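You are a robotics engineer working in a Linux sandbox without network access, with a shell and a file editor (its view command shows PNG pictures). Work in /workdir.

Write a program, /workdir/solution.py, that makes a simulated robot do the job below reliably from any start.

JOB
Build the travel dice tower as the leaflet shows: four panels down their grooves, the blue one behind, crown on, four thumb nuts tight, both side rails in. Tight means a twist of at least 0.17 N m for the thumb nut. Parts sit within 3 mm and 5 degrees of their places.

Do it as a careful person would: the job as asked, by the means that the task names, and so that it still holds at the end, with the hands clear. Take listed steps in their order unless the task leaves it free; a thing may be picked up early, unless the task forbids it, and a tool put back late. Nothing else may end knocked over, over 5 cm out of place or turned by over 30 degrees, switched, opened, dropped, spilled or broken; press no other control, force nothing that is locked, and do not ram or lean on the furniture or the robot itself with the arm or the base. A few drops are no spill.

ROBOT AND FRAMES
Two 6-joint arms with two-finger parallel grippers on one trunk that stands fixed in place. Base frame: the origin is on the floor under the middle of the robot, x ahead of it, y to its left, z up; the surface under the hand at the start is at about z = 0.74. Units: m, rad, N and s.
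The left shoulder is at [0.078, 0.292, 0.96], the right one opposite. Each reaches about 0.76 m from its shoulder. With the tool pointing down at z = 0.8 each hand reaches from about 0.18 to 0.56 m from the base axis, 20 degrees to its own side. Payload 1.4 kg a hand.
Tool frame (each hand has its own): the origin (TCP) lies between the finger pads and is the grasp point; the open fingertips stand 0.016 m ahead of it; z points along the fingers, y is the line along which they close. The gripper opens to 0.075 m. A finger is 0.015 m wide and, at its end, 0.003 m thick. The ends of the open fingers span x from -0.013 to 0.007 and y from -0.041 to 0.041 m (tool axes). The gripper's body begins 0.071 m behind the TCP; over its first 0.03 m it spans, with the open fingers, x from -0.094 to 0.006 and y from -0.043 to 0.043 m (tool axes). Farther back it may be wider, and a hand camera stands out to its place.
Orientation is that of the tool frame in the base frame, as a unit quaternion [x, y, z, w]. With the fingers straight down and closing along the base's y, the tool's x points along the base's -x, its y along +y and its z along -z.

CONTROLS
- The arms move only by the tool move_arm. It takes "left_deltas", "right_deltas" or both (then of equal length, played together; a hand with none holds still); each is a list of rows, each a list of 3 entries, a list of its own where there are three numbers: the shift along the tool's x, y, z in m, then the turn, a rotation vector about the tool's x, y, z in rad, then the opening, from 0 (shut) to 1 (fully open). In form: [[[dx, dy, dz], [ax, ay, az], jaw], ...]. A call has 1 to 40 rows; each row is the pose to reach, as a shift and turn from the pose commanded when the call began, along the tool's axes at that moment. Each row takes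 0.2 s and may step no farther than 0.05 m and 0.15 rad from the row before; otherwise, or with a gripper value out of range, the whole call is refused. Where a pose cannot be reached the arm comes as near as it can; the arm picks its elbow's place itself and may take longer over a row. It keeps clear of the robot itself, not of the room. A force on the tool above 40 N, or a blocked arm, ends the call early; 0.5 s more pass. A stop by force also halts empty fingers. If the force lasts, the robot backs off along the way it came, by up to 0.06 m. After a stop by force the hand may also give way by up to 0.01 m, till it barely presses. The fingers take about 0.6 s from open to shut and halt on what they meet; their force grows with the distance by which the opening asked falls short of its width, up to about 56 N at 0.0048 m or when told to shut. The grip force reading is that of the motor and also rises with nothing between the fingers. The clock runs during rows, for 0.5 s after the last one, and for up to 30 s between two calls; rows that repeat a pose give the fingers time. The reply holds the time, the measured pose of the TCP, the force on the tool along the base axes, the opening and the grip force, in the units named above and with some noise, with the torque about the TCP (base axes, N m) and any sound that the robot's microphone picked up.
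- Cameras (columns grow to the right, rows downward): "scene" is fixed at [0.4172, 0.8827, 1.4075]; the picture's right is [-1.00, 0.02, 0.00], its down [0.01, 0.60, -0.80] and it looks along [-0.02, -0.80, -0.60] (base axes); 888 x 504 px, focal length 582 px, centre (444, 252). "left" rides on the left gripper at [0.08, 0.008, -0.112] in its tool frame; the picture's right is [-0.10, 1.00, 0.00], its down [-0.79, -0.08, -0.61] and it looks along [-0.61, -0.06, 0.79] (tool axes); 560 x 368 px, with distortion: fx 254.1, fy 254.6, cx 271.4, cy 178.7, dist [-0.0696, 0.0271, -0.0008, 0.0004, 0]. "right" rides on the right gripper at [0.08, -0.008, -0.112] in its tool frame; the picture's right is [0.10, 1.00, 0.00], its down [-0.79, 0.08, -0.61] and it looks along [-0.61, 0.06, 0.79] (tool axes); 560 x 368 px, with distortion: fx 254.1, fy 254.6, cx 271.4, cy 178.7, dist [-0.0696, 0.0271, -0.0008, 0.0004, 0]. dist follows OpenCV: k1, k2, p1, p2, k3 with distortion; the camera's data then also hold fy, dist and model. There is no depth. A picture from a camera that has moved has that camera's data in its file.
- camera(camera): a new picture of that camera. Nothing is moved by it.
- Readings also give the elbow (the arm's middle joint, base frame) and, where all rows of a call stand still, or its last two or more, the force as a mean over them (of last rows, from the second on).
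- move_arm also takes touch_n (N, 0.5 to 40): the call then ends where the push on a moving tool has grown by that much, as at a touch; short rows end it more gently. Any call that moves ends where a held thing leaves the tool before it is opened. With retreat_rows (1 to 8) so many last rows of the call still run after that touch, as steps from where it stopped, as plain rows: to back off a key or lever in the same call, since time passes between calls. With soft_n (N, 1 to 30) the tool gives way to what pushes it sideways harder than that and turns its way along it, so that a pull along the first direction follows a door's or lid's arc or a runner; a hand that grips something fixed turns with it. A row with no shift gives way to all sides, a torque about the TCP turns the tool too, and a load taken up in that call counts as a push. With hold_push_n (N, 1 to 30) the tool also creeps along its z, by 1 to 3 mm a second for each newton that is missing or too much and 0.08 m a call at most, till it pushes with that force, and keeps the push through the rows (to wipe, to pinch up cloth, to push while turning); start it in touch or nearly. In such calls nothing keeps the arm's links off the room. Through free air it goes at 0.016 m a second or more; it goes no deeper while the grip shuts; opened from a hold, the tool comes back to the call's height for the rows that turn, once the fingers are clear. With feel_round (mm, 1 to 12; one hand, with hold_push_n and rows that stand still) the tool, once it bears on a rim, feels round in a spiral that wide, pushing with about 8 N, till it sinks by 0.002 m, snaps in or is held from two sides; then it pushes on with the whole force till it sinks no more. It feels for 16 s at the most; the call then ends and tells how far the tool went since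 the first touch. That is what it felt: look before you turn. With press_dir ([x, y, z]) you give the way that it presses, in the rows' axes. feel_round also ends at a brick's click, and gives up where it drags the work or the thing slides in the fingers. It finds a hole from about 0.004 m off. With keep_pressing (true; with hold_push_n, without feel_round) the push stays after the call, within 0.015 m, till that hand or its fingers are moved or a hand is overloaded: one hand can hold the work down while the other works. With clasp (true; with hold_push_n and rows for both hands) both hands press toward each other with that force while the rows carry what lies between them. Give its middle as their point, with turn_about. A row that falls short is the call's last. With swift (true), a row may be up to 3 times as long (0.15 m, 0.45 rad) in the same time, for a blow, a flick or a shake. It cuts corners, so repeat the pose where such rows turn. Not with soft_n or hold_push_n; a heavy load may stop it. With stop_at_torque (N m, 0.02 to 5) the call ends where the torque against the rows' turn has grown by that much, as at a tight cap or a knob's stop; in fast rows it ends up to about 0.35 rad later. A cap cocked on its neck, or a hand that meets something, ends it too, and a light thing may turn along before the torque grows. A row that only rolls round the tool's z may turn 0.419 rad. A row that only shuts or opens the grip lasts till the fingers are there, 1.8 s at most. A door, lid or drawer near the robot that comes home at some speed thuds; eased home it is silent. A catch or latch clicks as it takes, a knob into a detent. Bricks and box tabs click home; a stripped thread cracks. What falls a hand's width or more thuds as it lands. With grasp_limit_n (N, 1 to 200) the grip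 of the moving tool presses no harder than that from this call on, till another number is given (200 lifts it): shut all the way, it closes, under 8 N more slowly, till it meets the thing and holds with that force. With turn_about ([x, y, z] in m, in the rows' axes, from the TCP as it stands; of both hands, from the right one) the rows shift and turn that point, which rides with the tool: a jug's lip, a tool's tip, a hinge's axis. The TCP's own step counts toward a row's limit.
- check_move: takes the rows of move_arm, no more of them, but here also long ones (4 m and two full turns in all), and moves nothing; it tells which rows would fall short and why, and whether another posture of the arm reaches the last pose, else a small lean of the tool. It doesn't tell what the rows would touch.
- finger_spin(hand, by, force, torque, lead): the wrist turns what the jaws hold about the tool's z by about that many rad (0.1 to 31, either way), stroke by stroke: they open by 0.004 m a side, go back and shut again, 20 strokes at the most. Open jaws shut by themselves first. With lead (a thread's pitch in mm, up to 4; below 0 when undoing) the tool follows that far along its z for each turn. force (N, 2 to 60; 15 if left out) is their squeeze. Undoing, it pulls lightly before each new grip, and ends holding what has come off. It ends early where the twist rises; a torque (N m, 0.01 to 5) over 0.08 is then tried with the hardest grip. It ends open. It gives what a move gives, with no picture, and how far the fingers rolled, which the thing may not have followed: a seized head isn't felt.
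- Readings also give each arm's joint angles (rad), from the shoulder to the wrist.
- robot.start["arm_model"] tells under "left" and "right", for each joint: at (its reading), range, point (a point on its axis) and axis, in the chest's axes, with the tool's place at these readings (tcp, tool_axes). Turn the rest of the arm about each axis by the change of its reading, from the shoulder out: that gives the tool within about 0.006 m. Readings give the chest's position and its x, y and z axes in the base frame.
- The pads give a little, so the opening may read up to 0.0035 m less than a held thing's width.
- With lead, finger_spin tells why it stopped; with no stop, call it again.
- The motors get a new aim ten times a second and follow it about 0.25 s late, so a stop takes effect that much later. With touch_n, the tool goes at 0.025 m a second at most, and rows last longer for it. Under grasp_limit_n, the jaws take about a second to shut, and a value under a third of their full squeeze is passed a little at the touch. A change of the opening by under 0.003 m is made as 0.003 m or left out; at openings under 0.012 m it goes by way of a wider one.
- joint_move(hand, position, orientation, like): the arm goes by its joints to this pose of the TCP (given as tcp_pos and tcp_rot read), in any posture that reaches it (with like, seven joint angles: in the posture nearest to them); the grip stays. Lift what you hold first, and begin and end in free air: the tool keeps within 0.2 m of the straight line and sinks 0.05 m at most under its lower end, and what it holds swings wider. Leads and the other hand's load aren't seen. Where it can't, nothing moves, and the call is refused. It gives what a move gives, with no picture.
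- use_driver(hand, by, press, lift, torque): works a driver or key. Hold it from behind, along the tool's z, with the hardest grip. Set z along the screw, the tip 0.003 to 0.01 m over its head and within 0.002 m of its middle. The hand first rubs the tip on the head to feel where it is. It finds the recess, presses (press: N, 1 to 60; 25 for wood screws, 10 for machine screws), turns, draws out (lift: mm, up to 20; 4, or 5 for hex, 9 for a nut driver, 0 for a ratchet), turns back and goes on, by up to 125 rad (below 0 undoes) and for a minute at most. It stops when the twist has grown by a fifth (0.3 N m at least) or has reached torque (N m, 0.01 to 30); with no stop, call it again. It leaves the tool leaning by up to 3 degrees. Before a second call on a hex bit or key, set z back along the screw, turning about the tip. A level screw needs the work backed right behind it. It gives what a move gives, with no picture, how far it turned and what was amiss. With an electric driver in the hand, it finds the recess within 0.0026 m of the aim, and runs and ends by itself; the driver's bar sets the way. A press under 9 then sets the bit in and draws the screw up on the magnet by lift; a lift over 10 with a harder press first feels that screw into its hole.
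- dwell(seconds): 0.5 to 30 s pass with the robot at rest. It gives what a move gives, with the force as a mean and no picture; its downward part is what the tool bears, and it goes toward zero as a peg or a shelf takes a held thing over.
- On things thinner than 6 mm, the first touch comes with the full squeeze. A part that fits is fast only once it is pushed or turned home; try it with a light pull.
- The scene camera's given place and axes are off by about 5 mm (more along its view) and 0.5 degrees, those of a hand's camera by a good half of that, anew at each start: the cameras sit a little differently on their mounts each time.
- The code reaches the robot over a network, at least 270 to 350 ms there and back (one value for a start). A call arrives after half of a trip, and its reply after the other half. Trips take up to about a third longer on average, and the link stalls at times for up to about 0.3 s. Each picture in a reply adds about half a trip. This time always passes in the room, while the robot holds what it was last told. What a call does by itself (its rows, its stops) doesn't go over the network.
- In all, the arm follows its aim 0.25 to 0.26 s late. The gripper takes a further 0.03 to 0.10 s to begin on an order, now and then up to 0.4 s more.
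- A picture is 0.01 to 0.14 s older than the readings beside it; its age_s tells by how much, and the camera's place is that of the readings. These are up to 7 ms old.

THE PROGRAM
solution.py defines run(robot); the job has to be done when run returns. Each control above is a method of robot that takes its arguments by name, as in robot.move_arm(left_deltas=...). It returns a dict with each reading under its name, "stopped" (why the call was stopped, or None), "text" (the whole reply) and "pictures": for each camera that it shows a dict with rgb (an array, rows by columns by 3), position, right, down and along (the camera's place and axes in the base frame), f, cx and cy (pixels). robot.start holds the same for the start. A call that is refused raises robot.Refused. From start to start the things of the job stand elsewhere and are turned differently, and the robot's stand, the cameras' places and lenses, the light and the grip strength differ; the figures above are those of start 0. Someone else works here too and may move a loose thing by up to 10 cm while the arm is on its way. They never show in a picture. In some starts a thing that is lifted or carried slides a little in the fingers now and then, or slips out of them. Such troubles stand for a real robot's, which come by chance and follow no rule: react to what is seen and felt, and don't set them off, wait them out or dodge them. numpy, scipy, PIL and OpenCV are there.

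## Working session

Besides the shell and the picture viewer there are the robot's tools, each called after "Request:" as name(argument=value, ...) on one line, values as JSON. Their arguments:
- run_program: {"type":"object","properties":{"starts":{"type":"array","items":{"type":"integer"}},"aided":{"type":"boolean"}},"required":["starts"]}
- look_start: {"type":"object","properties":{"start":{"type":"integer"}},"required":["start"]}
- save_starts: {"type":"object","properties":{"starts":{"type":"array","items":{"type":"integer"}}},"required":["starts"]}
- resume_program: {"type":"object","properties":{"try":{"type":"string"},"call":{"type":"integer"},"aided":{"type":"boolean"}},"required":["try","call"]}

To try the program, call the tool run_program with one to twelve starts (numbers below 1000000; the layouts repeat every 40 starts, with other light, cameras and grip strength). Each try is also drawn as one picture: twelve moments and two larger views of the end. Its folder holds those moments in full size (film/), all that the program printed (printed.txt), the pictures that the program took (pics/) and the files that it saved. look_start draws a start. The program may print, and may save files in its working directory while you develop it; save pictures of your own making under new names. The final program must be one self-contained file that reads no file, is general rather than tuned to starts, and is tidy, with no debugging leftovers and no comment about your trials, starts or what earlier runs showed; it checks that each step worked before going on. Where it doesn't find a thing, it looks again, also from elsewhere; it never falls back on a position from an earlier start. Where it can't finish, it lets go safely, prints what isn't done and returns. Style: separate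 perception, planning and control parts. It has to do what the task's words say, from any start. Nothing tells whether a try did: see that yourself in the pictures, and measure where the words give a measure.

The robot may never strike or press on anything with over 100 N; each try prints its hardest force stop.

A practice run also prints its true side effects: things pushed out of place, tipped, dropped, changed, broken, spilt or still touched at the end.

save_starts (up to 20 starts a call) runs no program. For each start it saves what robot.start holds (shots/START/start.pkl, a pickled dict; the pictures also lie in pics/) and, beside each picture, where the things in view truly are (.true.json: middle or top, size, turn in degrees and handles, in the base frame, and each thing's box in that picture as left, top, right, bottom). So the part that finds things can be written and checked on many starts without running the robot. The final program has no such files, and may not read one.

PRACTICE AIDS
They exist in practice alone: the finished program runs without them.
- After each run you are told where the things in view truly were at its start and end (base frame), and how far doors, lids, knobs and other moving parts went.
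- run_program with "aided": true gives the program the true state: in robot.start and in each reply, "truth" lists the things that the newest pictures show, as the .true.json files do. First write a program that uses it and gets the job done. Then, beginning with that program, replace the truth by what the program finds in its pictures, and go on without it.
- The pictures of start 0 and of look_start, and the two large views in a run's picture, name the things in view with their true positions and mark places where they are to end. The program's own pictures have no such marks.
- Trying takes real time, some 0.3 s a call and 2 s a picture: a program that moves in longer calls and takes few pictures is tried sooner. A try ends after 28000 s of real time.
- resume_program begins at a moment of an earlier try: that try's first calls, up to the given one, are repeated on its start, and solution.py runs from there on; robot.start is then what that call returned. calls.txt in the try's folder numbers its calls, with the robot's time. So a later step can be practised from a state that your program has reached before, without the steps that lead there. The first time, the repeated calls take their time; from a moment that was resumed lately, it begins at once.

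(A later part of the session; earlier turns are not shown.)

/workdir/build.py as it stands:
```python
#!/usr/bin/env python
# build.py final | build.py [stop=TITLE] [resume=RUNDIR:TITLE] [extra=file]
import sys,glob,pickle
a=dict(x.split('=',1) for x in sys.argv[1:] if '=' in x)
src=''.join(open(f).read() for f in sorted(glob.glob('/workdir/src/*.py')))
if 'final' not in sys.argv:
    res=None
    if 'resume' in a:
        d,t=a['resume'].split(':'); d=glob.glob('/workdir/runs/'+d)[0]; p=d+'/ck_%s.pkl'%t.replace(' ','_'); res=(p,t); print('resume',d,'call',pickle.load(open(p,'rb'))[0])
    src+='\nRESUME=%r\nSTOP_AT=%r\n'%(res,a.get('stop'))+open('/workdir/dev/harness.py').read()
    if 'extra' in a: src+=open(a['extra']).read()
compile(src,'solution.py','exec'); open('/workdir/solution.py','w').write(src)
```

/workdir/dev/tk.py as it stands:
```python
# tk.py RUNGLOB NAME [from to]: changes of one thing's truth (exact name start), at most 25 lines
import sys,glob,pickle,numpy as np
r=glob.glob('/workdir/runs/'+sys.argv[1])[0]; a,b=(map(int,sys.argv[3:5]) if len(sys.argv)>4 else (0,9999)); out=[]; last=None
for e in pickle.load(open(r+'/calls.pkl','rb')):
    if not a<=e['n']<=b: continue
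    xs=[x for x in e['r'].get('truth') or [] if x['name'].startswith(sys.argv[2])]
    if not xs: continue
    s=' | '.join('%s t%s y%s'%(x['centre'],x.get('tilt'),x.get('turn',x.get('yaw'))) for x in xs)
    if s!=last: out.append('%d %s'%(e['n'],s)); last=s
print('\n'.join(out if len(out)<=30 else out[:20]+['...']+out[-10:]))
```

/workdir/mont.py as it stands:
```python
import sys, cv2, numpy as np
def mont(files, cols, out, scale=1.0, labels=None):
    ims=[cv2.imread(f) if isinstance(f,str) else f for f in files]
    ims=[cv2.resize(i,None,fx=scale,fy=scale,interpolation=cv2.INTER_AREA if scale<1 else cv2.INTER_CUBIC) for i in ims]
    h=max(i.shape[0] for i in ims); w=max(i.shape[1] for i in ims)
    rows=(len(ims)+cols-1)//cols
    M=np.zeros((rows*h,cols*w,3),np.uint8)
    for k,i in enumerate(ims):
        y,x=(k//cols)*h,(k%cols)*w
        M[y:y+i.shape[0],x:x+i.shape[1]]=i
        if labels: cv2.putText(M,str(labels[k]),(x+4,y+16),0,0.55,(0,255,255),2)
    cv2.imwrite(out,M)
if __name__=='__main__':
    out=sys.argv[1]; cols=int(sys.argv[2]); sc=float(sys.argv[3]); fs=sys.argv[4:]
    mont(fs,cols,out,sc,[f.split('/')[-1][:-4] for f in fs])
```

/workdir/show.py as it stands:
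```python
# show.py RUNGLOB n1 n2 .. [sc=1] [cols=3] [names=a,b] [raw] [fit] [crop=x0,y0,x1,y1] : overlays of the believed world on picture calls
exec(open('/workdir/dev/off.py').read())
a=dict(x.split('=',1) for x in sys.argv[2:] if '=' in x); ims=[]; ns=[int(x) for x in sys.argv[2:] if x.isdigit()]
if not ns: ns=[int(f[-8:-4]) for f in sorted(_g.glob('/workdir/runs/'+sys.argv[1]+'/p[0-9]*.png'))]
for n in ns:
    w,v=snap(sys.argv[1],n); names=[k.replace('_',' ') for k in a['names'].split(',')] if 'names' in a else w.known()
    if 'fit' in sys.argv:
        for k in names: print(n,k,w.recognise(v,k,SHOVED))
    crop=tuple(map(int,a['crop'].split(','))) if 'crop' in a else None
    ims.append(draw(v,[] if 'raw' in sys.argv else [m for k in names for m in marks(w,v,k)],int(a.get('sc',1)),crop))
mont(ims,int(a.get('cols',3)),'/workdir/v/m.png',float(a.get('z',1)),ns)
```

```bash
cd /workdir; P=runs/035_start310/pics; python mont.py v/m.png 3 0.9 $P/703_right.png $P/704_left.png $P/711_right.png $P/714_right.png $P/715_left.png $P/717_left.png $P/722_left.png $P/724_right.png $P/727_right.png $P/751_right.png $P/754_right.png $P/755_left.png
```

```text
(no output)
```

View /workdir/v/m.png

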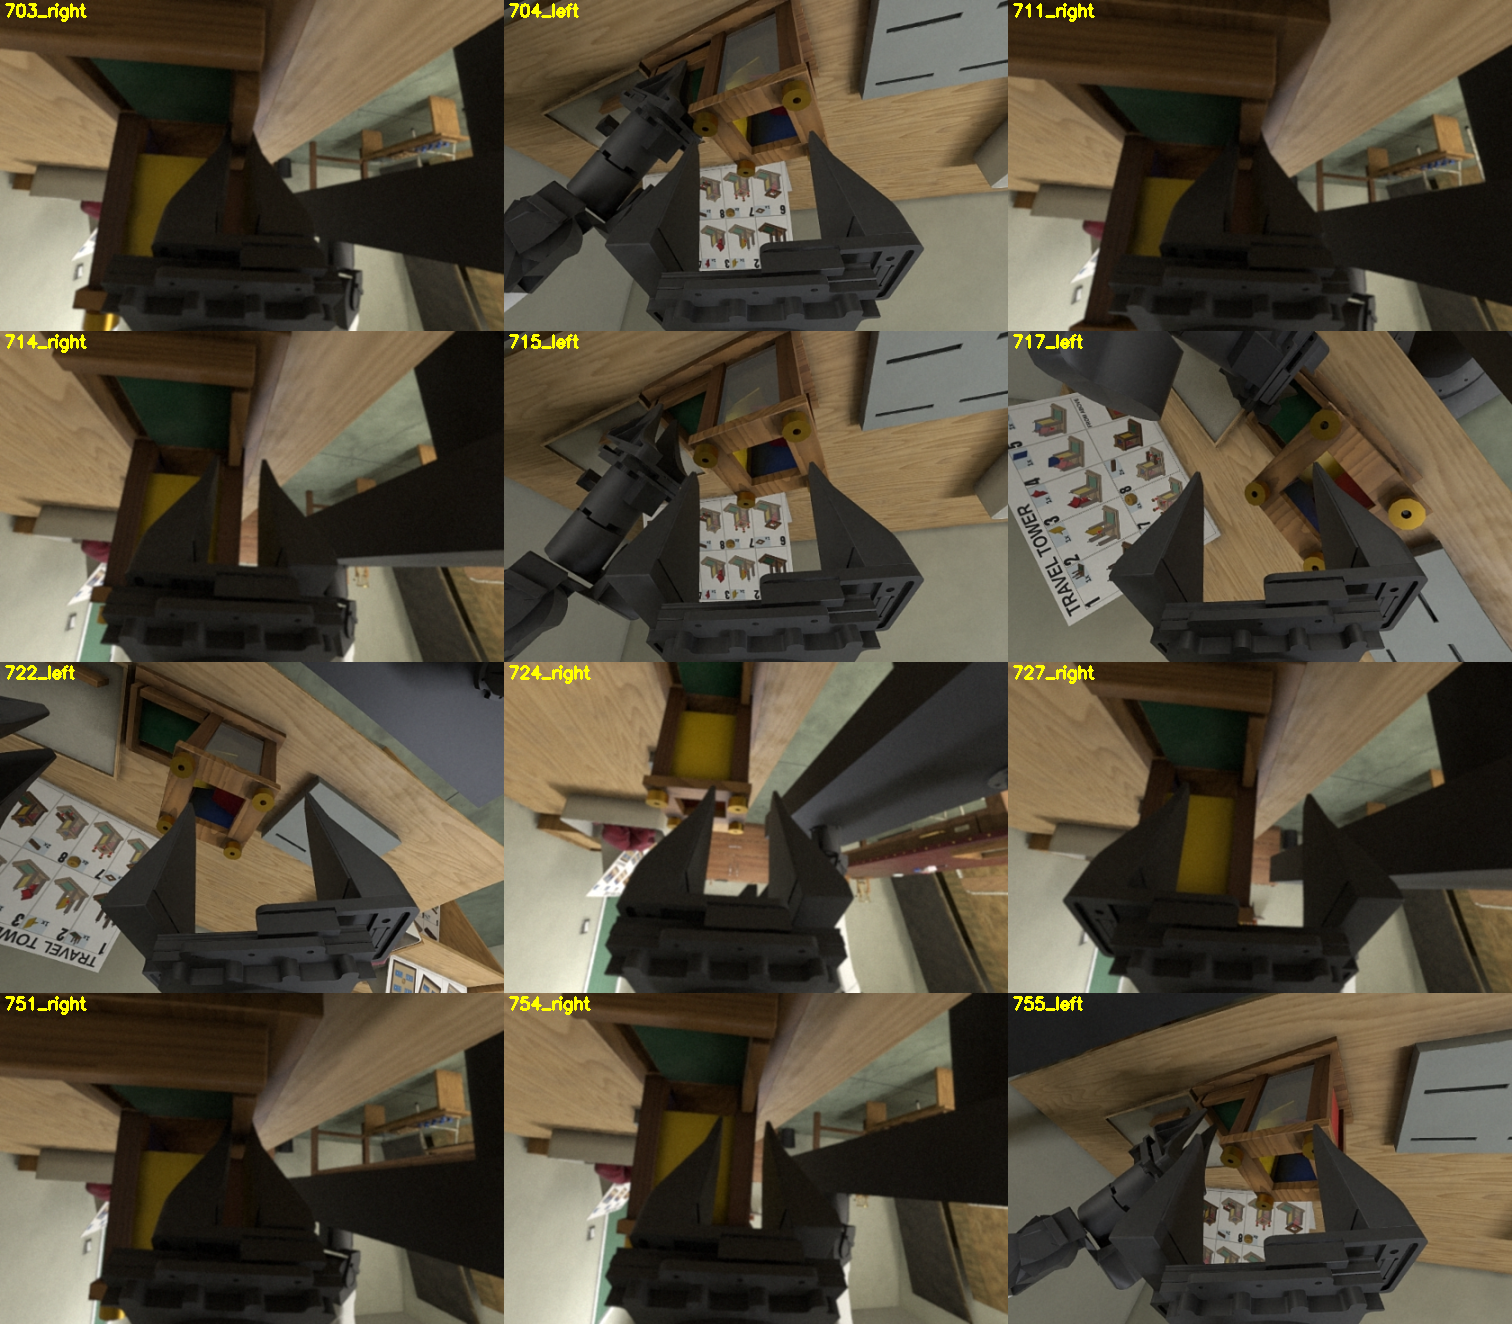

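```bash
cd /workdir; ls -d runs/*start190 runs/*start70 runs/*start30 2>/dev/null; for r in runs/033_start190 runs/026_start70; do echo $r; grep -n "TRUE MOVE tower" $r/log.txt | tail -3 | cut -c1-200; done; grep -n "def choose_frame_place" -A48 src/60_planning.py
```

```text
runs/026_start70
runs/027_start70
runs/033_start190
runs/033_start190
198:[165 544s]   TRUE MOVE tower frame [ 0.293  0.088  0.834 -0.09   0.   ] -> [ 0.289  0.086  0.827 -0.09   0.   ]
343:[308 882s]   TRUE MOVE tower frame [ 0.289  0.086  0.827 -0.09   0.   ] -> [ 0.293  0.098  0.827 -0.089  0.   ]
345:[309 885s]   TRUE MOVE tower frame [ 0.293  0.098  0.827 -0.089  0.   ] -> [ 0.29   0.105  0.827 -0.088  0.   ]
runs/026_start70
40:[39 138s]   TRUE MOVE tower frame [ 0.333  0.103  0.836 -0.07   0.001] -> [ 0.332  0.103  0.832 -0.071  0.   ]
41:[40 140s]   TRUE MOVE tower frame [ 0.332  0.103  0.832 -0.071  0.   ] -> [ 0.331  0.102  0.827 -0.071  0.   ]
343:[348 861s]   TRUE MOVE tower frame [ 0.331  0.102  0.827 -0.071  0.   ] -> [ 0.327  0.099  0.827 -0.07   0.   ]
538:def choose_frame_place(world):
539-    """A place between stand and tray, near the table's edge, from which all steps are in reach."""
540-    middle = (world.pose('stand')[1, 3] + world.pose('tray')[1, 3]) / 2
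541-    back, y, yaw = lattice([0, 0.03], middle + np.arange(-0.04, 0.07, 0.012), np.radians(np.arange(-120, -59, 10))).T
542-    frames = flat(0 * y, y, TABLE, yaw)
543-    frames[:, 0, 3] = max(world.table_edge + 4 * MM, 0.225) + back - apply(frames, FRAME_RIM)[..., 0].min(1)
544-    room = frame_room(world, frames)
545-    frames = frames[room >= min(15 * MM, np.sort(room)[-5])]
546-    return frames[rate_frames(world, frames).argmax()]
547-
548-
549-def frame_way(world, goal):
550-    """Poses that take the frame to the goal: to a spot with room, round, and on."""
551-    start = world.pose('frame')
552-    a, b = (np.array([T[0, 3], T[1, 3], yaw_of(T)]) for T in (start, goal))
553-    b[2] = a[2] + wrap(b[2] - a[2])
554-    middle = (world.pose('stand')[1, 3] + world.pose('tray')[1, 3]) / 2
555-    spots = lattice(world.table_edge + np.arange(0.11, 0.3, 0.02), middle + np.arange(-0.03, 0.05, 0.006))
556-    spots = spots[spots[:, 0] > 0.3]
557-    best = -np.inf, None
558-    for stations in [[a, b]] + [[a, (*spot, a[2] + lead * (b[2] - a[2])), (*spot, b[2] - 0.15 * (b[2] - a[2])), b]
559-                                for spot in spots for lead in (0, 0.3)]:
560-        legs = [np.linspace(p, r, int(np.linalg.norm((r - p) * (1, 1, 0.12)) / 0.01) + 2)[1:]
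561-                for p, r in zip(np.array(stations), np.array(stations)[1:])]
562-        x, y, yaw = np.vstack(legs).T
563-        frames = flat(x, y, TABLE, yaw)
564-        to_edge = apply(frames, FRAME_RIM)[..., 0].min(1) - max(world.table_edge - 0.02, 0.2)
565-        room = np.minimum(frame_room(world, frames), to_edge)
566-        score = -np.sum(ramp(-room, -0.025, 0.01) ** 3) - 0.02 * len(frames) - 1.0 * x.max()
567-        best = max(best, (score, frames), key=lambda entry: entry[0])
568-    return best[1]
569-
570-
571-def choose_frame_grip(world, way):
572-    """The hand and the grip on a post that take the frame farthest along its way, and how far."""
573-    G, cost = grips_for('frame')
574-    balls = hand_balls(WIDTH['frame'] + MARGIN['frame'])
575-    clear = (world.things['frame'].shape.distance(apply(G, balls[:, :3])) - balls[:, 3]).min(1) > 4 * MM
576-    G, cost, options = G[clear], cost[clear] + world.whim * world.rng.random(clear.sum()), []
577-    poses = np.concatenate([world.pose('frame')[None], way])
578-    for hand in SIDE:
579-        room = Room(world, hand, ['frame'], WIDTH['frame'], partner=False)
580-        q, slack = world.joints_for(hand, shift(0, 0, 0.02) @ poses[:, None] @ G)
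581-        for g in np.flatnonzero((slack[0] > SPARE_REACH) & (rate_pickups(world, hand, 'frame', poses[0] @ G) > 5 * MM)):
582-            fine = (slack[:, g] > SPARE_REACH) & (room.gaps(q[:, g]) > 0.015)
583-            count = int(np.argmin(np.r_[fine, False])) - 1
584-            options += [(count / (1 + 30 * cost[g]), hand, G[g], count)] * (count > 0)
585-    return max(options, key=lambda option: option[0], default=(0, None, None, 0))[1:]
```

```bash
cd /workdir; P=runs/035_start304/pics; python mont.py v/m.png 3 0.9 $P/660_left.png $P/675_left.png $P/689_left.png $P/703_left.png $P/717_left.png $P/719_left.png; sed -n 96,175p src/60_planning.py
```

```text
            q += rng.standard_normal((count, 6)) * rng.choice([0.12, 0.3, 0.6], (count, 1))
            q[:, 1] -= 0.3 * rng.random(count)
            nodes = np.vstack([nodes, q[free(q)]])
        cost = np.linalg.norm(nodes[:, None] - nodes, axis=2)
        cost = cost + 0.15 * cost ** 2 + 0.1
        for _ in range(40 + count // 2):
            way = shortest_way(cost, [edge for edge, ok in checked.items() if not ok])
            if way is None:
                break
            for edge in zip(way, way[1:]):
                if edge not in checked:
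                    checked[edge] = checked[edge[::-1]] = free(joint_line(*nodes[list(edge)])).all()
                if not checked[edge]:
                    break
            else:
                return nodes[way]
    return None


def shortest_way(cost, blocked):
    """The cheapest way from node 0 to node 1."""
    cost = cost.copy()
    for edge in blocked:
        cost[edge] = 0
    before = dijkstra(cost, indices=0, return_predecessors=True)[1]
    way = [1]
    while way[-1] > 0:
        way.append(int(before[way[-1]]))
    return way[::-1] if way[-1] == 0 else None


def view_candidates(world, hand, room, middle, distances, count=1500):
    """Free joint readings at which a hand's camera faces a point; the present ones among them."""
    rng, found = world.rng, [world.q[hand][None]]
    toward = middle - shoulder(hand)[:3, 3]
    for attempt in range(10):
        yaw = math.atan2(toward[1], toward[0]) + rng.uniform(-1.7, 1.7, count)
        T = hand_down(yaw, rng.uniform(-0.6, 1.3, count)) @ turn('x', rng.uniform(-0.7, 0.7, count))
        ray = np.column_stack([rng.uniform(-0.35, 0.35, count), rng.uniform(-0.45, -0.2, count), np.ones(count)])
        aimed = apply(world.camera_in_tool(hand), ray * rng.uniform(*distances, (count, 1)) * (1 + 0.012 * attempt ** 2))
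        T[:, :3, 3] = middle - (T[:, :3, :3] @ aimed[..., None])[..., 0]
        q, slack = world.joints_for(hand, T)
        q = np.vstack([found.pop(), q[slack > SPARE_REACH][:250]])
        found.append(q[room.gaps(q) > 22 * MM] if len(q) else q)
        if len(found[0]) >= 70:
            break
    return found[0][:110]


def choose_view(world, hand, groups, distances, unlike=(), partner=(), steep=1.0):
    """Joint readings from which a hand's camera sees each group of points well, the best first.

    `unlike` holds earlier places of a camera, which the new one should differ from.
    """
    view, middle = world.latest[hand], np.mean([P.mean(0) for P in groups], 0)
    q = view_candidates(world, hand, Room(world, hand, opening=OPENING, partner=partner), middle, distances)
    q, screens, scores = q[(q != world.q[hand]).any(1) | (not unlike)], world.screens(hand), []
    for camera, joints in zip(world.chain(hand, q)[6] @ world.camera_in_tool(hand), q):
        eye, motion = camera[:3, 3], np.linalg.norm(joints - world.q[hand])
        score = -0.08 * motion - 0.15 * (motion > 0)
        for P in groups:
            seen = view.shows(apply(inv(camera), P))
            seen[seen] = ~screens.hides(eye, P[seen])
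            score += 1.5 * math.log(seen.mean() + 0.01) / len(groups)
        distance = np.linalg.norm(eye - middle)
        way = (eye - middle) / distance
        score += steep * math.log(max(way[2], 0.05)) - 0.8 * math.log(max(distance, distances[0]))
        for earlier in unlike:
            score -= ramp(way @ (earlier - middle) / np.linalg.norm(earlier - middle), 0.75, 1.0)
        scores.append(score)
    return q[np.argsort(scores)[::-1][:4]]


def marks_of(world, name, near=None, reach=0.07, count=50):
    """Some points on a thing's edges, in the room; with `near`, those round that point."""
    P = apply(world.pose(name), world.things[name].shape.points)
    if near is not None:
        away = np.linalg.norm(P - near, axis=1)
        P = P[away <= max(reach, np.sort(away)[min(count, len(P) - 1)])]
    return P[world.rng.permutation(len(P))[:count]]
```

View /workdir/v/m.png

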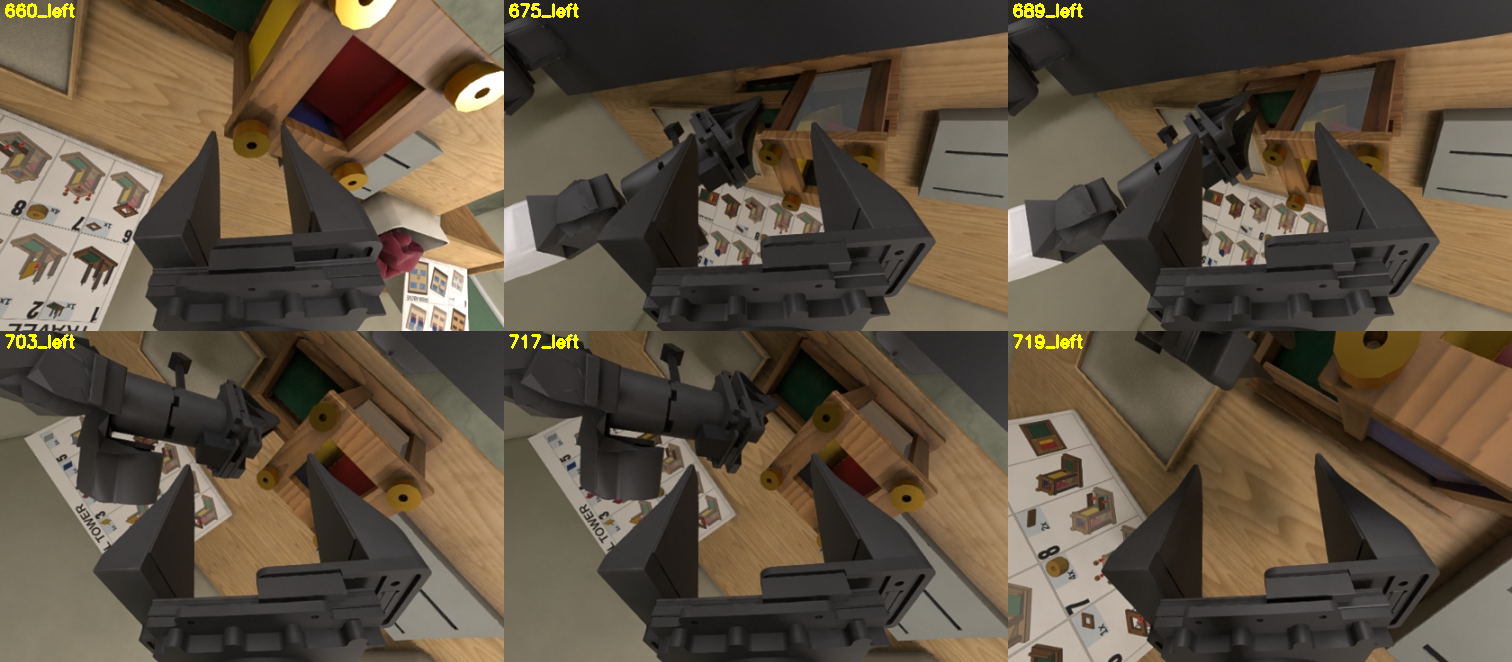

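```bash
cd /workdir; python build.py && python -c "import ast;ast.parse(open('solution.py').read())"
```

```text
(no output)
```

Request:
run_program(starts=[310,350,390,430], aided=true)

```text
start 310: the program ran to its end; ended at 1849 s after 750 calls; force stops 0; side effects: none; picture: runs/036_start310/film.png
truly, at the start (base frame, m): tower frame middle [0.331, 0.125, 0.827], turned -75.0 degrees; short yellow panel middle [0.318, 0.46, 0.798], turned -92.0 degrees; clear panel middle [0.338, 0.343, 0.815], turned -92.0 degrees; blue panel middle [0.428, 0.455, 0.815], turned -92.0 degrees; tall red panel middle [0.398, 0.341, 0.814], turned -92.0 degrees; square crown middle [0.429, -0.127, 0.752], turned -84.0 degrees; side rail middle [0.349, -0.25, 0.761], turned -84.0 degrees; side rail middle [0.337, -0.125, 0.761], turned -84.0 degrees; thumb nut middle [0.478, -0.221, 0.753], turned -84.0 degrees; thumb nut middle [0.483, -0.277, 0.753], turned -84.0 degrees; thumb nut middle [0.424, -0.215, 0.753], turned 9.0 degrees; thumb nut middle [0.426, -0.283, 0.753], turned -84.0 degrees; fittings tray middle [0.413, -0.181, 0.746], turned -84.0 degrees; panel stand middle [0.371, 0.4, 0.753], turned -92.0 degrees
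truly, at the end (base frame, m): tower frame middle [0.324, 0.1, 0.827], turned -69.0 degrees; short yellow panel middle [0.312, 0.132, 0.841], turned -159.0 degrees; clear panel middle [0.263, 0.135, 0.825], turned -69.0 degrees; blue panel middle [0.347, 0.167, 0.825], turned 111.0 degrees; tall red panel middle [0.297, 0.171, 0.825], turned 21.0 degrees; square crown middle [0.305, 0.152, 0.899], turned -159.0 degrees; side rail middle [0.302, 0.035, 0.766], turned -69.0 degrees; side rail middle [0.386, 0.068, 0.766], turned -69.0 degrees; thumb nut middle [0.33, 0.209, 0.912], turned 178.0 degrees; thumb nut middle [0.279, 0.093, 0.912], turned -118.0 degrees; thumb nut middle [0.246, 0.177, 0.912], turned -83.0 degrees; thumb nut middle [0.363, 0.125, 0.912], turned 45.0 degrees; panel stand middle [0.371, 0.4, 0.753], turned -92.0 degrees; fittings tray middle [0.413, -0.181, 0.746], turned -84.0 degrees
fit the nut 3: the nut 3 is not where it was
fit the nut 4: the right arm stopped: stopped in row 4 (right hand): the held thing left the tool; the commanded pose is now the measured one
fit the rail 1: the rail 1 is not where it was
ALL DONE

start 350: the program ran to its end; ended at 1765 s after 722 calls; force stops 0; side effects: none; picture: runs/036_start350/film.png
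truly, at the start (base frame, m): tower frame middle [0.331, 0.125, 0.827], turned -75.0 degrees; short yellow panel middle [0.318, 0.46, 0.798], turned -92.0 degrees; clear panel middle [0.338, 0.343, 0.815], turned -92.0 degrees; blue panel middle [0.428, 0.455, 0.815], turned -92.0 degrees; tall red panel middle [0.398, 0.341, 0.814], turned -92.0 degrees; square crown middle [0.429, -0.127, 0.752], turned -84.0 degrees; side rail middle [0.349, -0.25, 0.761], turned -84.0 degrees; side rail middle [0.337, -0.125, 0.761], turned -84.0 degrees; thumb nut middle [0.478, -0.222, 0.753], turned -84.0 degrees; thumb nut middle [0.483, -0.277, 0.753], turned -84.0 degrees; thumb nut middle [0.424, -0.215, 0.753], turned 9.0 degrees; thumb nut middle [0.426, -0.283, 0.753], turned -84.0 degrees; panel stand middle [0.371, 0.4, 0.753], turned -92.0 degrees; fittings tray middle [0.412, -0.181, 0.746], turned -84.0 degrees
truly, at the end (base frame, m): tower frame middle [0.323, 0.099, 0.827], turned -69.0 degrees; short yellow panel middle [0.31, 0.131, 0.841], turned -159.0 degrees; clear panel middle [0.261, 0.134, 0.825], turned 111.0 degrees; blue panel middle [0.345, 0.166, 0.825], turned 111.0 degrees; tall red panel middle [0.295, 0.17, 0.825], turned 21.0 degrees; square crown middle [0.302, 0.151, 0.899], turned -159.0 degrees; side rail middle [0.383, 0.067, 0.766], turned -69.0 degrees; side rail middle [0.299, 0.034, 0.766], turned -68.0 degrees; thumb nut middle [0.244, 0.176, 0.912], turned -90.0 degrees; thumb nut middle [0.277, 0.092, 0.912], turned -120.0 degrees; thumb nut middle [0.361, 0.125, 0.912], turned 123.0 degrees; thumb nut middle [0.328, 0.209, 0.912], turned 180.0 degrees; panel stand middle [0.371, 0.4, 0.753], turned -92.0 degrees; fittings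 tray middle [0.412, -0.181, 0.746], turned -84.0 degrees
fit the nut 4: the nut 4 is not where it was
ALL DONE

start 390: the program ran to its end; ended at 929 s after 309 calls; force stops 0; side effects: none; picture: runs/036_start390/film.png
truly, at the start (base frame, m): tower frame middle [0.331, 0.125, 0.827], turned -75.0 degrees; short yellow panel middle [0.318, 0.46, 0.798], turned -92.0 degrees; clear panel middle [0.338, 0.343, 0.815], turned -92.0 degrees; blue panel middle [0.428, 0.455, 0.815], turned -92.0 degrees; tall red panel middle [0.398, 0.341, 0.814], turned -92.0 degrees; square crown middle [0.429, -0.127, 0.752], turned -84.0 degrees; side rail middle [0.349, -0.25, 0.761], turned -84.0 degrees; side rail middle [0.337, -0.125, 0.761], turned -84.0 degrees; thumb nut middle [0.478, -0.221, 0.753], turned -84.0 degrees; thumb nut middle [0.483, -0.277, 0.753], turned -84.0 degrees; thumb nut middle [0.424, -0.215, 0.753], turned 9.0 degrees; thumb nut middle [0.426, -0.283, 0.753], turned -84.0 degrees; panel stand middle [0.371, 0.4, 0.753], turned -92.0 degrees; fittings tray middle [0.413, -0.181, 0.746], turned -84.0 degrees
truly, at the end (base frame, m): tower frame middle [0.292, 0.093, 0.827], turned -91.0 degrees; short yellow panel middle [0.292, 0.128, 0.841], turned 179.0 degrees; clear panel middle [0.399, 0.34, 0.768], turned -92.0 degrees; blue panel middle [0.338, 0.147, 0.825], turned 89.0 degrees; tall red panel middle [0.293, 0.169, 0.825], turned -1.0 degrees; square crown middle [0.429, -0.127, 0.752], turned -84.0 degrees; side rail middle [0.349, -0.25, 0.761], turned -84.0 degrees; side rail middle [0.337, -0.125, 0.761], turned -84.0 degrees; thumb nut middle [0.478, -0.221, 0.753], turned -84.0 degrees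; thumb nut middle [0.483, -0.277, 0.753], turned -84.0 degrees; thumb nut middle [0.424, -0.215, 0.753], turned 9.0 degrees; thumb nut middle [0.426, -0.283, 0.753], turned -84.0 degrees; panel stand middle [0.37, 0.399, 0.753], turned -92.0 degrees; fittings tray middle [0.413, -0.181, 0.746], turned -84.0 degrees
fit the clear: the clear is not seen well enough over its seat
fit the clear: the clear did not go in
fit the clear: the clear did not go in
fit the clear: the left hand does not get to its place
fit the clear: the clear is not seen well enough over its seat
fit the clear: the fingers missed the clear
fit the clear: the fallen clear cannot be taken up
NOT DONE fit the clear

start 430: the program ran to its end; ended at 1565 s after 686 calls; force stops 0; side effects: none; picture: runs/036_start430/film.png
truly, at the start (base frame, m): tower frame middle [0.331, 0.125, 0.827], turned -75.0 degrees; short yellow panel middle [0.318, 0.46, 0.798], turned -92.0 degrees; clear panel middle [0.338, 0.343, 0.815], turned -92.0 degrees; blue panel middle [0.428, 0.455, 0.815], turned -92.0 degrees; tall red panel middle [0.398, 0.341, 0.814], turned -92.0 degrees; square crown middle [0.429, -0.127, 0.752], turned -84.0 degrees; side rail middle [0.349, -0.25, 0.761], turned -84.0 degrees; side rail middle [0.337, -0.125, 0.761], turned -84.0 degrees; thumb nut middle [0.478, -0.222, 0.753], turned -84.0 degrees; thumb nut middle [0.483, -0.277, 0.753], turned -84.0 degrees; thumb nut middle [0.424, -0.215, 0.753], turned 9.0 degrees; thumb nut middle [0.426, -0.283, 0.753], turned -84.0 degrees; fittings tray middle [0.412, -0.181, 0.746], turned -84.0 degrees; panel stand middle [0.371, 0.4, 0.753], turned -92.0 degrees; travel tower leaflet middle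 [0.709, -0.097, 0.873], turned -92.0 degrees
truly, at the end (base frame, m): tower frame middle [0.33, 0.1, 0.827], turned -71.0 degrees; short yellow panel middle [0.319, 0.132, 0.841], turned -161.0 degrees; clear panel middle [0.269, 0.138, 0.825], turned 109.0 degrees; blue panel middle [0.355, 0.166, 0.825], turned 109.0 degrees; tall red panel middle [0.305, 0.171, 0.825], turned 19.0 degrees; square crown middle [0.312, 0.152, 0.899], turned -161.0 degrees; side rail middle [0.389, 0.065, 0.766], turned -71.0 degrees; side rail middle [0.304, 0.036, 0.766], turned -71.0 degrees; thumb nut middle [0.255, 0.18, 0.912], turned -91.0 degrees; thumb nut middle [0.34, 0.209, 0.912], turned 178.0 degrees; thumb nut middle [0.369, 0.124, 0.912], turned -31.0 degrees; thumb nut middle [0.284, 0.095, 0.912], turned -121.0 degrees; panel stand middle [0.371, 0.4, 0.753], turned -92.0 degrees; fittings tray middle [0.412, -0.181, 0.746], turned -84.0 degrees
ALL DONE
```

```bash
cd /workdir; cp bak/solution_035.py solution.py; for s in 310 350 430; do echo == $s; grep -n "seated\|=====.*rail" runs/036_start$s/log.txt | tail -5 | cut -c1-200; done; awk '/===== fit the clear/{f=1} f' runs/036_start390/log.txt | grep -v scan | cut -c1-210 | head -120
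```

```text
== 310
401:[383 1008s] seated [ 0.0005 -0.      0.0059  0.0004  0.0005 -2.618 ] 5.94492100210417 False
594:[676 1689s] ===== fit the rail 1
634:[718 1779s] seated [ 0.0024 -0.0006  0.0007  0.0093  0.0657  3.1396] 1.0083077175896786 False
635:[718 1779s] ===== fit the rail 2
665:[744 1831s] seated [-0.0011  0.0003 -0.0008  0.0237 -0.0058  3.1413] -0.03754650693083526 False
== 350
383:[363 938s] seated [ 0.0002  0.0002  0.006   0.0005  0.0009 -2.618 ] 5.990397257286201 False
573:[660 1631s] ===== fit the rail 1
606:[689 1688s] seated [ 0.0003  0.0003 -0.0004 -0.0147 -0.0097 -3.1357] 0.049520842800519424 False
607:[689 1688s] ===== fit the rail 2
637:[716 1746s] seated [-0.0002  0.0014 -0.0002  0.009  -0.0628  3.1402] 0.09259154936268159 False
== 430
323:[323 763s] seated [ 0.0003 -0.      0.0063  0.0013 -0.0004  1.0472] 6.296198049693586 False
506:[622 1433s] ===== fit the rail 1
539:[653 1495s] seated [ 0.0006  0.0002  0.      0.0025 -0.0054  3.1416] 0.0951784313220072 False
540:[653 1495s] ===== fit the rail 2
570:[680 1548s] seated [-0.0007  0.0001 -0.0008  0.0071  0.0254  3.1394] -0.538262792589941 False
[134 356s] ===== fit the clear
[136 374s]   see l stand True (0.80 n302 c1.0 s4) moved 0.1 0.0 0.4s
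[136 374s]   see l clear True (0.43 n138 c1.0 s0) moved 0.1 0.2 0.2s
[140 382s] gripped clear 0.0041
[142 384s]   see l clear True (0.54 n124 c1.0 s16) moved 3.8 1.9 0.2s
[145 396s]   see l frame True (0.64 n512 c0.9 s4) moved 0.1 0.0 0.5s
[145 396s]   see l clear True (0.39 n74 c1.0 s8) moved 0.8 0.3 0.2s
[146 396s]   see r frame True (0.56 n879 c0.8 s7) moved 0.4 0.0 0.5s
[146 396s]   see r clear True (0.37 n158 c1.0 s11) (0.33 n145 c1.0 s99) (0.38 n160 c1.0 s13) moved 4.3 1.6 0.7s
[146 396s] watch [23.9116 19.7834  9.4874  0.1393  0.159   0.0008] doubt 1.60
[148 405s]   see l frame True (0.62 n521 c0.9 s2) moved 0.0 0.0 0.5s
[148 405s]   see l clear True (0.41 n71 c1.0 s3) moved 0.1 0.1 0.1s
[149 405s]   see r frame True (0.51 n426 c0.7 s9) moved 0.3 0.1 0.4s
[149 405s]   see r clear True (0.36 n142 c1.0 s19) (0.48 n146 c1.0 s108) (0.43 n136 c1.0 s518) moved 4.7 0.6 0.6s
[149 405s] watch [28.7606 19.106   9.7024  0.1288  0.1589 -0.0005] doubt 0.95
[151 410s]   see l frame False (0.42 n453 c0.4 s3) (0.44 n447 c0.4 s5) moved 0.0 0.0 1.0s
[151 410s]   see l clear False (0.29 n74 c1.0 s2) (0.25 n74 c1.0 s1) (0.40 n57 c1.0 s20) moved 0.0 0.0 0.6s
[152 410s]   see r frame False (0.43 n477 c0.5 s2) (0.43 n426 c0.5 s22) moved 0.0 0.0 0.8s
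[152 410s]   see r clear True (0.50 n155 c1.0 s3) (0.51 n155 c1.0 s4) (0.59 n131 c1.0 s966) moved 0.8 0.4 0.7s
[152 410s] watch [30.0781 -1.1774  7.6661  0.1092  0.1573 -0.0021] doubt inf
[153 410s]   see l frame False (0.44 n451 c0.5 s3) (0.45 n452 c0.5 s4) moved 0.0 0.0 0.9s
[153 410s]   see l clear True (0.25 n73 c1.0 s2) (0.32 n130 c1.0 s10) (0.44 n44 c1.0 s28) moved 0.1 0.1 0.6s
[154 410s]   see r frame False (0.43 n438 c0.5 s3) (0.46 n420 c0.5 s21) moved 0.0 0.0 0.7s
[154 410s]   see r clear True (0.49 n155 c1.0 s2) (0.51 n155 c1.0 s2) (0.61 n131 c1.0 s2439) moved 0.2 0.2 0.5s
[154 410s] watch [29.905  -1.286   7.6373  0.1105  0.1557 -0.0024] doubt inf
[155 419s] fit the clear: the clear is not seen well enough over its seat
[157 426s]   see r frame True (0.53 n1003 c1.0 s7) moved 0.1 0.0 0.6s
[160 432s]   see l frame True (0.51 n496 c0.6 s6) moved 0.1 0.0 0.5s
[160 432s]   see l clear True (0.36 n74 c1.0 s1) moved 0.2 0.4 0.3s
[161 432s]   see r frame True (0.58 n935 c0.8 s8) moved 0.1 0.0 0.7s
[161 432s]   see r clear True (0.56 n144 c1.0 s12) (0.58 n144 c1.0 s15) (0.55 n152 c1.0 s21) moved 12.1 5.0 0.7s
[161 432s] watch [18.195  22.0136 11.5309  0.1796  0.1628 -0.0026] doubt 3.49
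[163 440s]   see l frame True (0.52 n507 c0.6 s3) moved 0.0 0.0 0.5s
[163 440s]   see l clear True (0.33 n66 c1.0 s1) (0.38 n69 c1.0 s1) (0.56 n80 c1.0 s21) moved 1.2 0.7 0.7s
[164 440s]   see r frame False (0.43 n368 c0.5 s6) (0.44 n374 c0.5 s23) moved 0.0 0.0 0.9s
[164 440s]   see r clear True (0.52 n123 c1.0 s19) (0.53 n123 c1.0 s19) (0.24 n146 c1.0 s131) moved 10.6 4.4 0.7s
[164 440s] watch [29.0404 20.0268  9.6454  0.091   0.1598 -0.0014] doubt 1.34
[166 449s]   see l frame False (0.49 n508 c0.6 s2) (0.50 n495 c0.6 s5) moved 0.0 0.0 1.0s
[166 449s]   see l clear True (0.34 n73 c1.0 s0) (0.35 n74 c1.0 s1) (0.48 n77 c1.0 s11) moved 0.0 0.1 0.7s
[167 449s]   see r frame True (0.57 n660 c0.9 s8) moved 0.3 0.0 0.5s
[167 449s]   see r clear False (0.19 n79 c1.0 s5) (0.23 n84 c1.0 s10) (0.19 n128 c1.0 s630) moved 0.0 0.0 0.7s
[167 449s] watch [29.3415 20.1446  9.6187  0.0883  0.1601 -0.0017] doubt 1.38
[169 455s]   see l frame False (0.47 n453 c0.6 s2) (0.47 n453 c0.6 s3) moved 0.0 0.0 1.0s
[169 455s]   see l clear True (0.35 n73 c1.0 s2) moved 0.0 0.0 0.2s
[170 455s]   see r frame True (0.61 n698 c1.0 s3) moved 0.1 0.0 0.1s
[170 455s]   see r clear True (0.41 n75 c1.0 s2) (0.48 n74 c1.0 s4) (0.46 n73 c1.0 s5) moved 0.8 0.3 0.7s
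[170 455s] watch [32.1841 -2.6474  8.4314  0.0941  0.1615  0.002 ] doubt 1.29
[173 465s] steer [38.5  -2.   -4.    0.1   0.16] -> [32.8097 -1.922  -3.8189  0.1056  0.1669  0.0043] [-2.6, 2.1, 0.8]
[174 469s] steer [43.5   0.   -4.    0.1   0.08] -> [33.7264  3.7016 -5.228   0.1257  0.0993 -0.0002] [-0.6, 0.3, -0.5]
[175 473s] steer [43.5   0.   -4.    0.1   0.08] -> [34.116   3.0125 -5.3262  0.1285  0.0954 -0.0054] [-1.4, 0.7, -0.8]
[176 478s] steer [43.5   0.   -4.    0.1   0.08] -> [36.5945  4.7019 -5.5467  0.1202  0.1296 -0.011 ] [-1.2, 0.5, -0.5]
[177 482s] steer [ 40.   0. -16.   0.   0.] -> [ 37.91     3.6468 -16.9783   0.0117  -0.0025  -0.0059] [-1.9, 0.7, -1.1]
[178 485s] fit the clear: the clear did not go in
[181 491s]   see r frame True (0.65 n995 c1.0 s1) moved 0.2 0.3 0.7s
[184 498s]   see l frame True (0.57 n510 c0.8 s2) moved 0.4 0.0 0.5s
[184 498s]   see l clear True (0.35 n73 c1.0 s2) (0.48 n73 c1.0 s5) moved 1.2 1.2 0.5s
[185 498s]   see r frame True (0.63 n1027 c0.9 s3) moved 0.1 0.1 0.7s
[185 498s]   see r clear True (0.55 n162 c1.0 s8) (0.55 n162 c1.0 s4) (0.55 n162 c1.0 s9) moved 7.9 3.5 1.0s
[185 498s] watch [38.2073 19.7938 14.8975  0.0212  0.1606 -0.0015] doubt 1.02
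[187 504s]   see l frame False (0.45 n482 c0.5 s4) (0.45 n482 c0.5 s5) moved 0.0 0.0 1.1s
[187 504s]   see l clear True (0.31 n78 c1.0 s1) (0.32 n73 c1.0 s1) (0.47 n78 c1.0 s12) moved 0.1 0.0 0.7s
[188 504s]   see r frame True (0.65 n1026 c1.0 s2) moved 0.1 0.0 0.2s
[188 504s]   see r clear True (0.58 n179 c1.0 s6) (0.62 n180 c1.0 s51) (0.59 n179 c1.0 s40) moved 1.8 0.4 0.9s
[188 504s] watch [32.1458 -1.0321  8.0435  0.098   0.1606 -0.003 ] doubt 0.92
[193 519s] steer [38.5  -2.   -4.    0.1   0.16] -> [32.0934 -2.1469 -3.3933  0.1092  0.1625  0.008 ] [-0.2, 1.5, 2.7]
[194 523s] steer [43.5   0.   -4.    0.1   0.08] -> [38.4098  2.8514 -5.0182  0.1138  0.0926 -0.001 ] [-1.6, 0.0, 2.7]
[195 528s] steer [ 40.   0. -16.   0.   0.] -> [48.5054  5.0615  0.0307 -0.0348  0.0133  0.0087] [-3.0, -1.6, 14.5]
[196 532s] steer [ 42.   0. -16.   0.  -0.] -> [51.9381  5.7425 -1.1358 -0.0417  0.0094  0.0023] [-2.1, -1.7, 13.9]
[197 536s] steer [ 42.   0. -16.   0.  -0.] -> [53.2476  5.3196 -1.3838 -0.0491  0.0162 -0.0003] [-1.7, -2.3, 14.1]
[198 538s] fit the clear: the clear did not go in
[200 542s]   see r frame True (0.63 n1188 c1.0 s2) moved 0.4 0.0 0.6s
[202 551s]   see l stand True (0.82 n301 c1.0 s4) moved 0.1 0.0 0.2s
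[202 551s]   see l clear True (0.33 n73 c1.0 s9) (0.44 n70 c1.0 s11) moved 3.1 0.4 0.4s
[211 577s] fit the clear: the left hand does not get to its place
[213 580s]   see r frame True (0.54 n917 c1.0 s6) moved 0.2 0.1 0.5s
[217 598s]   see l frame True (0.61 n531 c0.9 s1) moved 0.3 0.0 0.5s
[217 598s]   see l clear True (0.52 n65 c1.0 s4) moved 1.2 0.2 0.3s
[218 598s]   see r frame True (0.62 n941 c1.0 s5) moved 0.5 0.1 0.6s
[218 598s]   see r clear False (0.32 n160 c1.0 s21) (0.32 n159 c1.0 s32) (0.36 n160 c1.0 s42) moved 0.0 0.0 0.9s
[218 598s] watch [27.1581 21.7554  9.1792  0.1014  0.1657 -0.0046] doubt 6.64
[220 607s]   see l frame True (0.63 n539 c0.9 s0) moved 0.0 0.0 0.5s
[220 607s]   see l clear True (0.48 n64 c1.0 s3) moved 1.0 0.1 0.3s
[221 607s]   see r frame True (0.51 n313 c0.8 s10) moved 0.3 0.0 0.4s
[221 607s]   see r clear True (0.36 n117 c1.0 s26) (0.60 n103 c1.0 s46) (0.60 n103 c1.0 s47) moved 28.2 12.1 0.7s
[221 607s] watch [-2.9631 26.5607  4.3132  0.3114  0.17   -0.0039] doubt 1.39
[223 616s]   see l frame True (0.63 n539 c0.9 s0) moved 0.1 0.0 0.4s
[223 616s]   see l clear True (0.40 n62 c1.0 s2) moved 0.0 0.0 0.1s
[224 616s]   see r frame True (0.64 n625 c1.0 s8) moved 0.5 0.0 0.5s
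[224 616s]   see r clear False (0.17 n77 c1.0 s4) (0.28 n75 c1.0 s17) (0.27 n111 c1.0 s809) moved 0.0 0.0 0.6s
[224 616s] watch [-2.6676 26.5369  4.3203  0.3106  0.17   -0.0031] doubt 1.39
[226 621s]   see l frame True (0.52 n357 c0.7 s3) moved 0.0 0.0 0.3s
[226 621s]   see l clear False (0.33 n62 c1.0 s1) (0.35 n62 c1.0 s2) (0.39 n60 c1.0 s7) moved 0.0 0.0 0.6s
[227 621s]   see r frame True (0.61 n643 c1.0 s3) moved 0.1 0.0 0.1s
[227 621s]   see r clear False (0.25 n84 c1.0 s1) (0.26 n80 c1.0 s35) (0.39 n132 c1.0 s2226) moved 0.0 0.0 0.6s
[227 621s] watch [32.0271 -3.7229  9.1879  0.1035  0.1554  0.0024] doubt inf
[228 621s]   see l frame True (0.52 n357 c0.7 s2) moved 0.0 0.0 0.4s
[228 621s]   see l clear False (0.32 n61 c1.0 s1) (0.34 n62 c1.0 s2) (0.37 n63 c1.0 s5) moved 0.0 0.0 0.6s
[229 621s]   see r frame True (0.63 n647 c1.0 s2) moved 0.1 0.0 0.1s
[229 621s]   see r clear False (0.26 n83 c1.0 s1) (0.29 n80 c1.0 s34) (0.41 n132 c1.0 s2346) moved 0.0 0.0 0.6s
[229 621s] watch [31.8376 -3.7313  9.3333  0.104   0.1551  0.0026] doubt inf
[230 628s] fit the clear: the clear is not seen well enough over its seat
[233 634s]   see r frame True (0.55 n1057 c0.8 s4) moved 0.1 0.0 0.6s
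[236 645s]   see l stand True (0.82 n250 c1.0 s6) moved 0.1 0.0 0.3s
[236 645s]   see l clear False (0.27 n60 c1.0 s2) (0.35 n64 c1.0 s3) (0.34 n62 c1.0 s2) moved 0.0 0.0 0.7s
[253 702s]   see l stand True (0.80 n295 c1.0 s5) moved 0.1 0.0 0.3s
[253 702s]   see l clear True (0.40 n139 c1.0 s3) moved 1.3 0.5 0.1s
[259 713s] fit the clear: the fingers missed the clear
[263 721s]   see l frame True (0.65 n998 c0.9 s5) moved 0.3 0.0 0.6s
[265 726s]   see l stand True (0.87 n465 c1.0 s10) moved 0.1 0.1 0.3s
[266 726s]   see l clear False (0.03 n128 c1.0 s2) (0.03 n127 c1.0 s3) moved 0.0 0.0 0.5s
[268 733s]   see l clear False (0.06 n106 c1.0 s0) (0.08 n107 c1.0 s10) moved 0.0 0.0 0.4s
[269 733s]   see l stand True (0.92 n240 c1.0 s4) moved 0.0 0.0 0.3s
[269 733s]   see l clear False (0.09 n109 c1.0 s2) moved 0.0 0.0 0.2s
[271 740s]   see l stand True (0.85 n527 c1.0 s11) moved 0.1 0.0 0.4s
[271 740s]   see l clear False (0.03 n129 c1.0 s2) moved 0.0 0.0 0.2s
[273 744s]   see l frame True (0.73 n468 c1.0 s4) moved 0.2 0.0 0.5s
[273 744s]   see l stand True (0.77 n439 c1.0 s13) moved 0.2 0.1 0.1s
[273 744s]   see l tray True (0.92 n134 c1.0 s2) moved 0.0 0.0 0.0s
[273 744s]   see l clear True (0.60 n129 c1.0 s16) moved 16.7 15.1 0.4s
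[274 744s]   see l frame True (0.75 n481 c1.0 s3) moved 0.1 0.0 0.1s
```

```bash
cd /workdir; python show.py 036_start390 146 149 151 152 170 188 218 221 227 fit sc=0.9 cols=3; python dev/tk.py 036_start390 "clear" 136 240 2>&1 | cut -c1-160 | head -50
```

```text
146 frame True
146 stand True
146 tray True
146 crown True
146 yellow True
146 red True
146 blue None
146 clear True
146 nut 1 None
146 nut 2 None
146 nut 3 None
146 nut 4 None
146 rail 1 None
146 rail 2 True
136 [0.338, 0.343, 0.815] t0 y-92.0
140 [0.338, 0.343, 0.815] t0 y-93.0
141 [0.335, 0.343, 0.848] t1 y-93.0
143 [0.224, 0.15, 0.971] t6 y99.0
150 [0.244, 0.149, 0.968] t5 y99.0
155 [0.247, 0.148, 0.981] t5 y99.0
156 [0.248, 0.148, 0.981] t5 y99.0
158 [0.223, 0.151, 0.969] t4 y100.0
162 [0.223, 0.151, 0.969] t4 y99.0
168 [0.244, 0.148, 0.968] t5 y99.0
171 [0.247, 0.148, 0.957] t5 y99.0
172 [0.246, 0.148, 0.957] t5 y99.0
173 [0.245, 0.147, 0.957] t6 y100.0
174 [0.242, 0.145, 0.956] t7 y96.0
175 [0.244, 0.145, 0.956] t7 y96.0
176 [0.241, 0.143, 0.956] t6 y98.0
177 [0.246, 0.148, 0.94] t1 y90.0
178 [0.246, 0.148, 0.967] t1 y90.0
182 [0.222, 0.151, 0.969] t6 y99.0
183 [0.222, 0.151, 0.969] t5 y99.0
...
214 [0.338, 0.324, 0.833] t17 y-91.0
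215 [0.22, 0.163, 0.975] t21 y99.0
225 [0.248, 0.143, 0.976] t9 y98.0
229 [0.248, 0.143, 0.975] t9 y98.0
230 [0.249, 0.143, 0.987] t9 y98.0
234 [0.337, 0.344, 0.855] t4 y-92.0
237 [0.338, 0.346, 0.84] t4 y-91.0
238 [0.337, 0.346, 0.841] t4 y-92.0
239 [0.334, 0.347, 0.835] t3 y-93.0
240 [0.336, 0.347, 0.835] t4 y-92.0Traceback (most recent call last):
  File "/workdir/show.py", line 10, in <module>
    ims.append(draw(v,[] if 'raw' in sys.argv else [m for k in names for m in marks(w,v,k)],int(a.get('sc',1)),crop))
                                                                                            ~~~^^^^^^^^^^^^^^^
ValueError: invalid literal for int() with base 10: '0.9'
```

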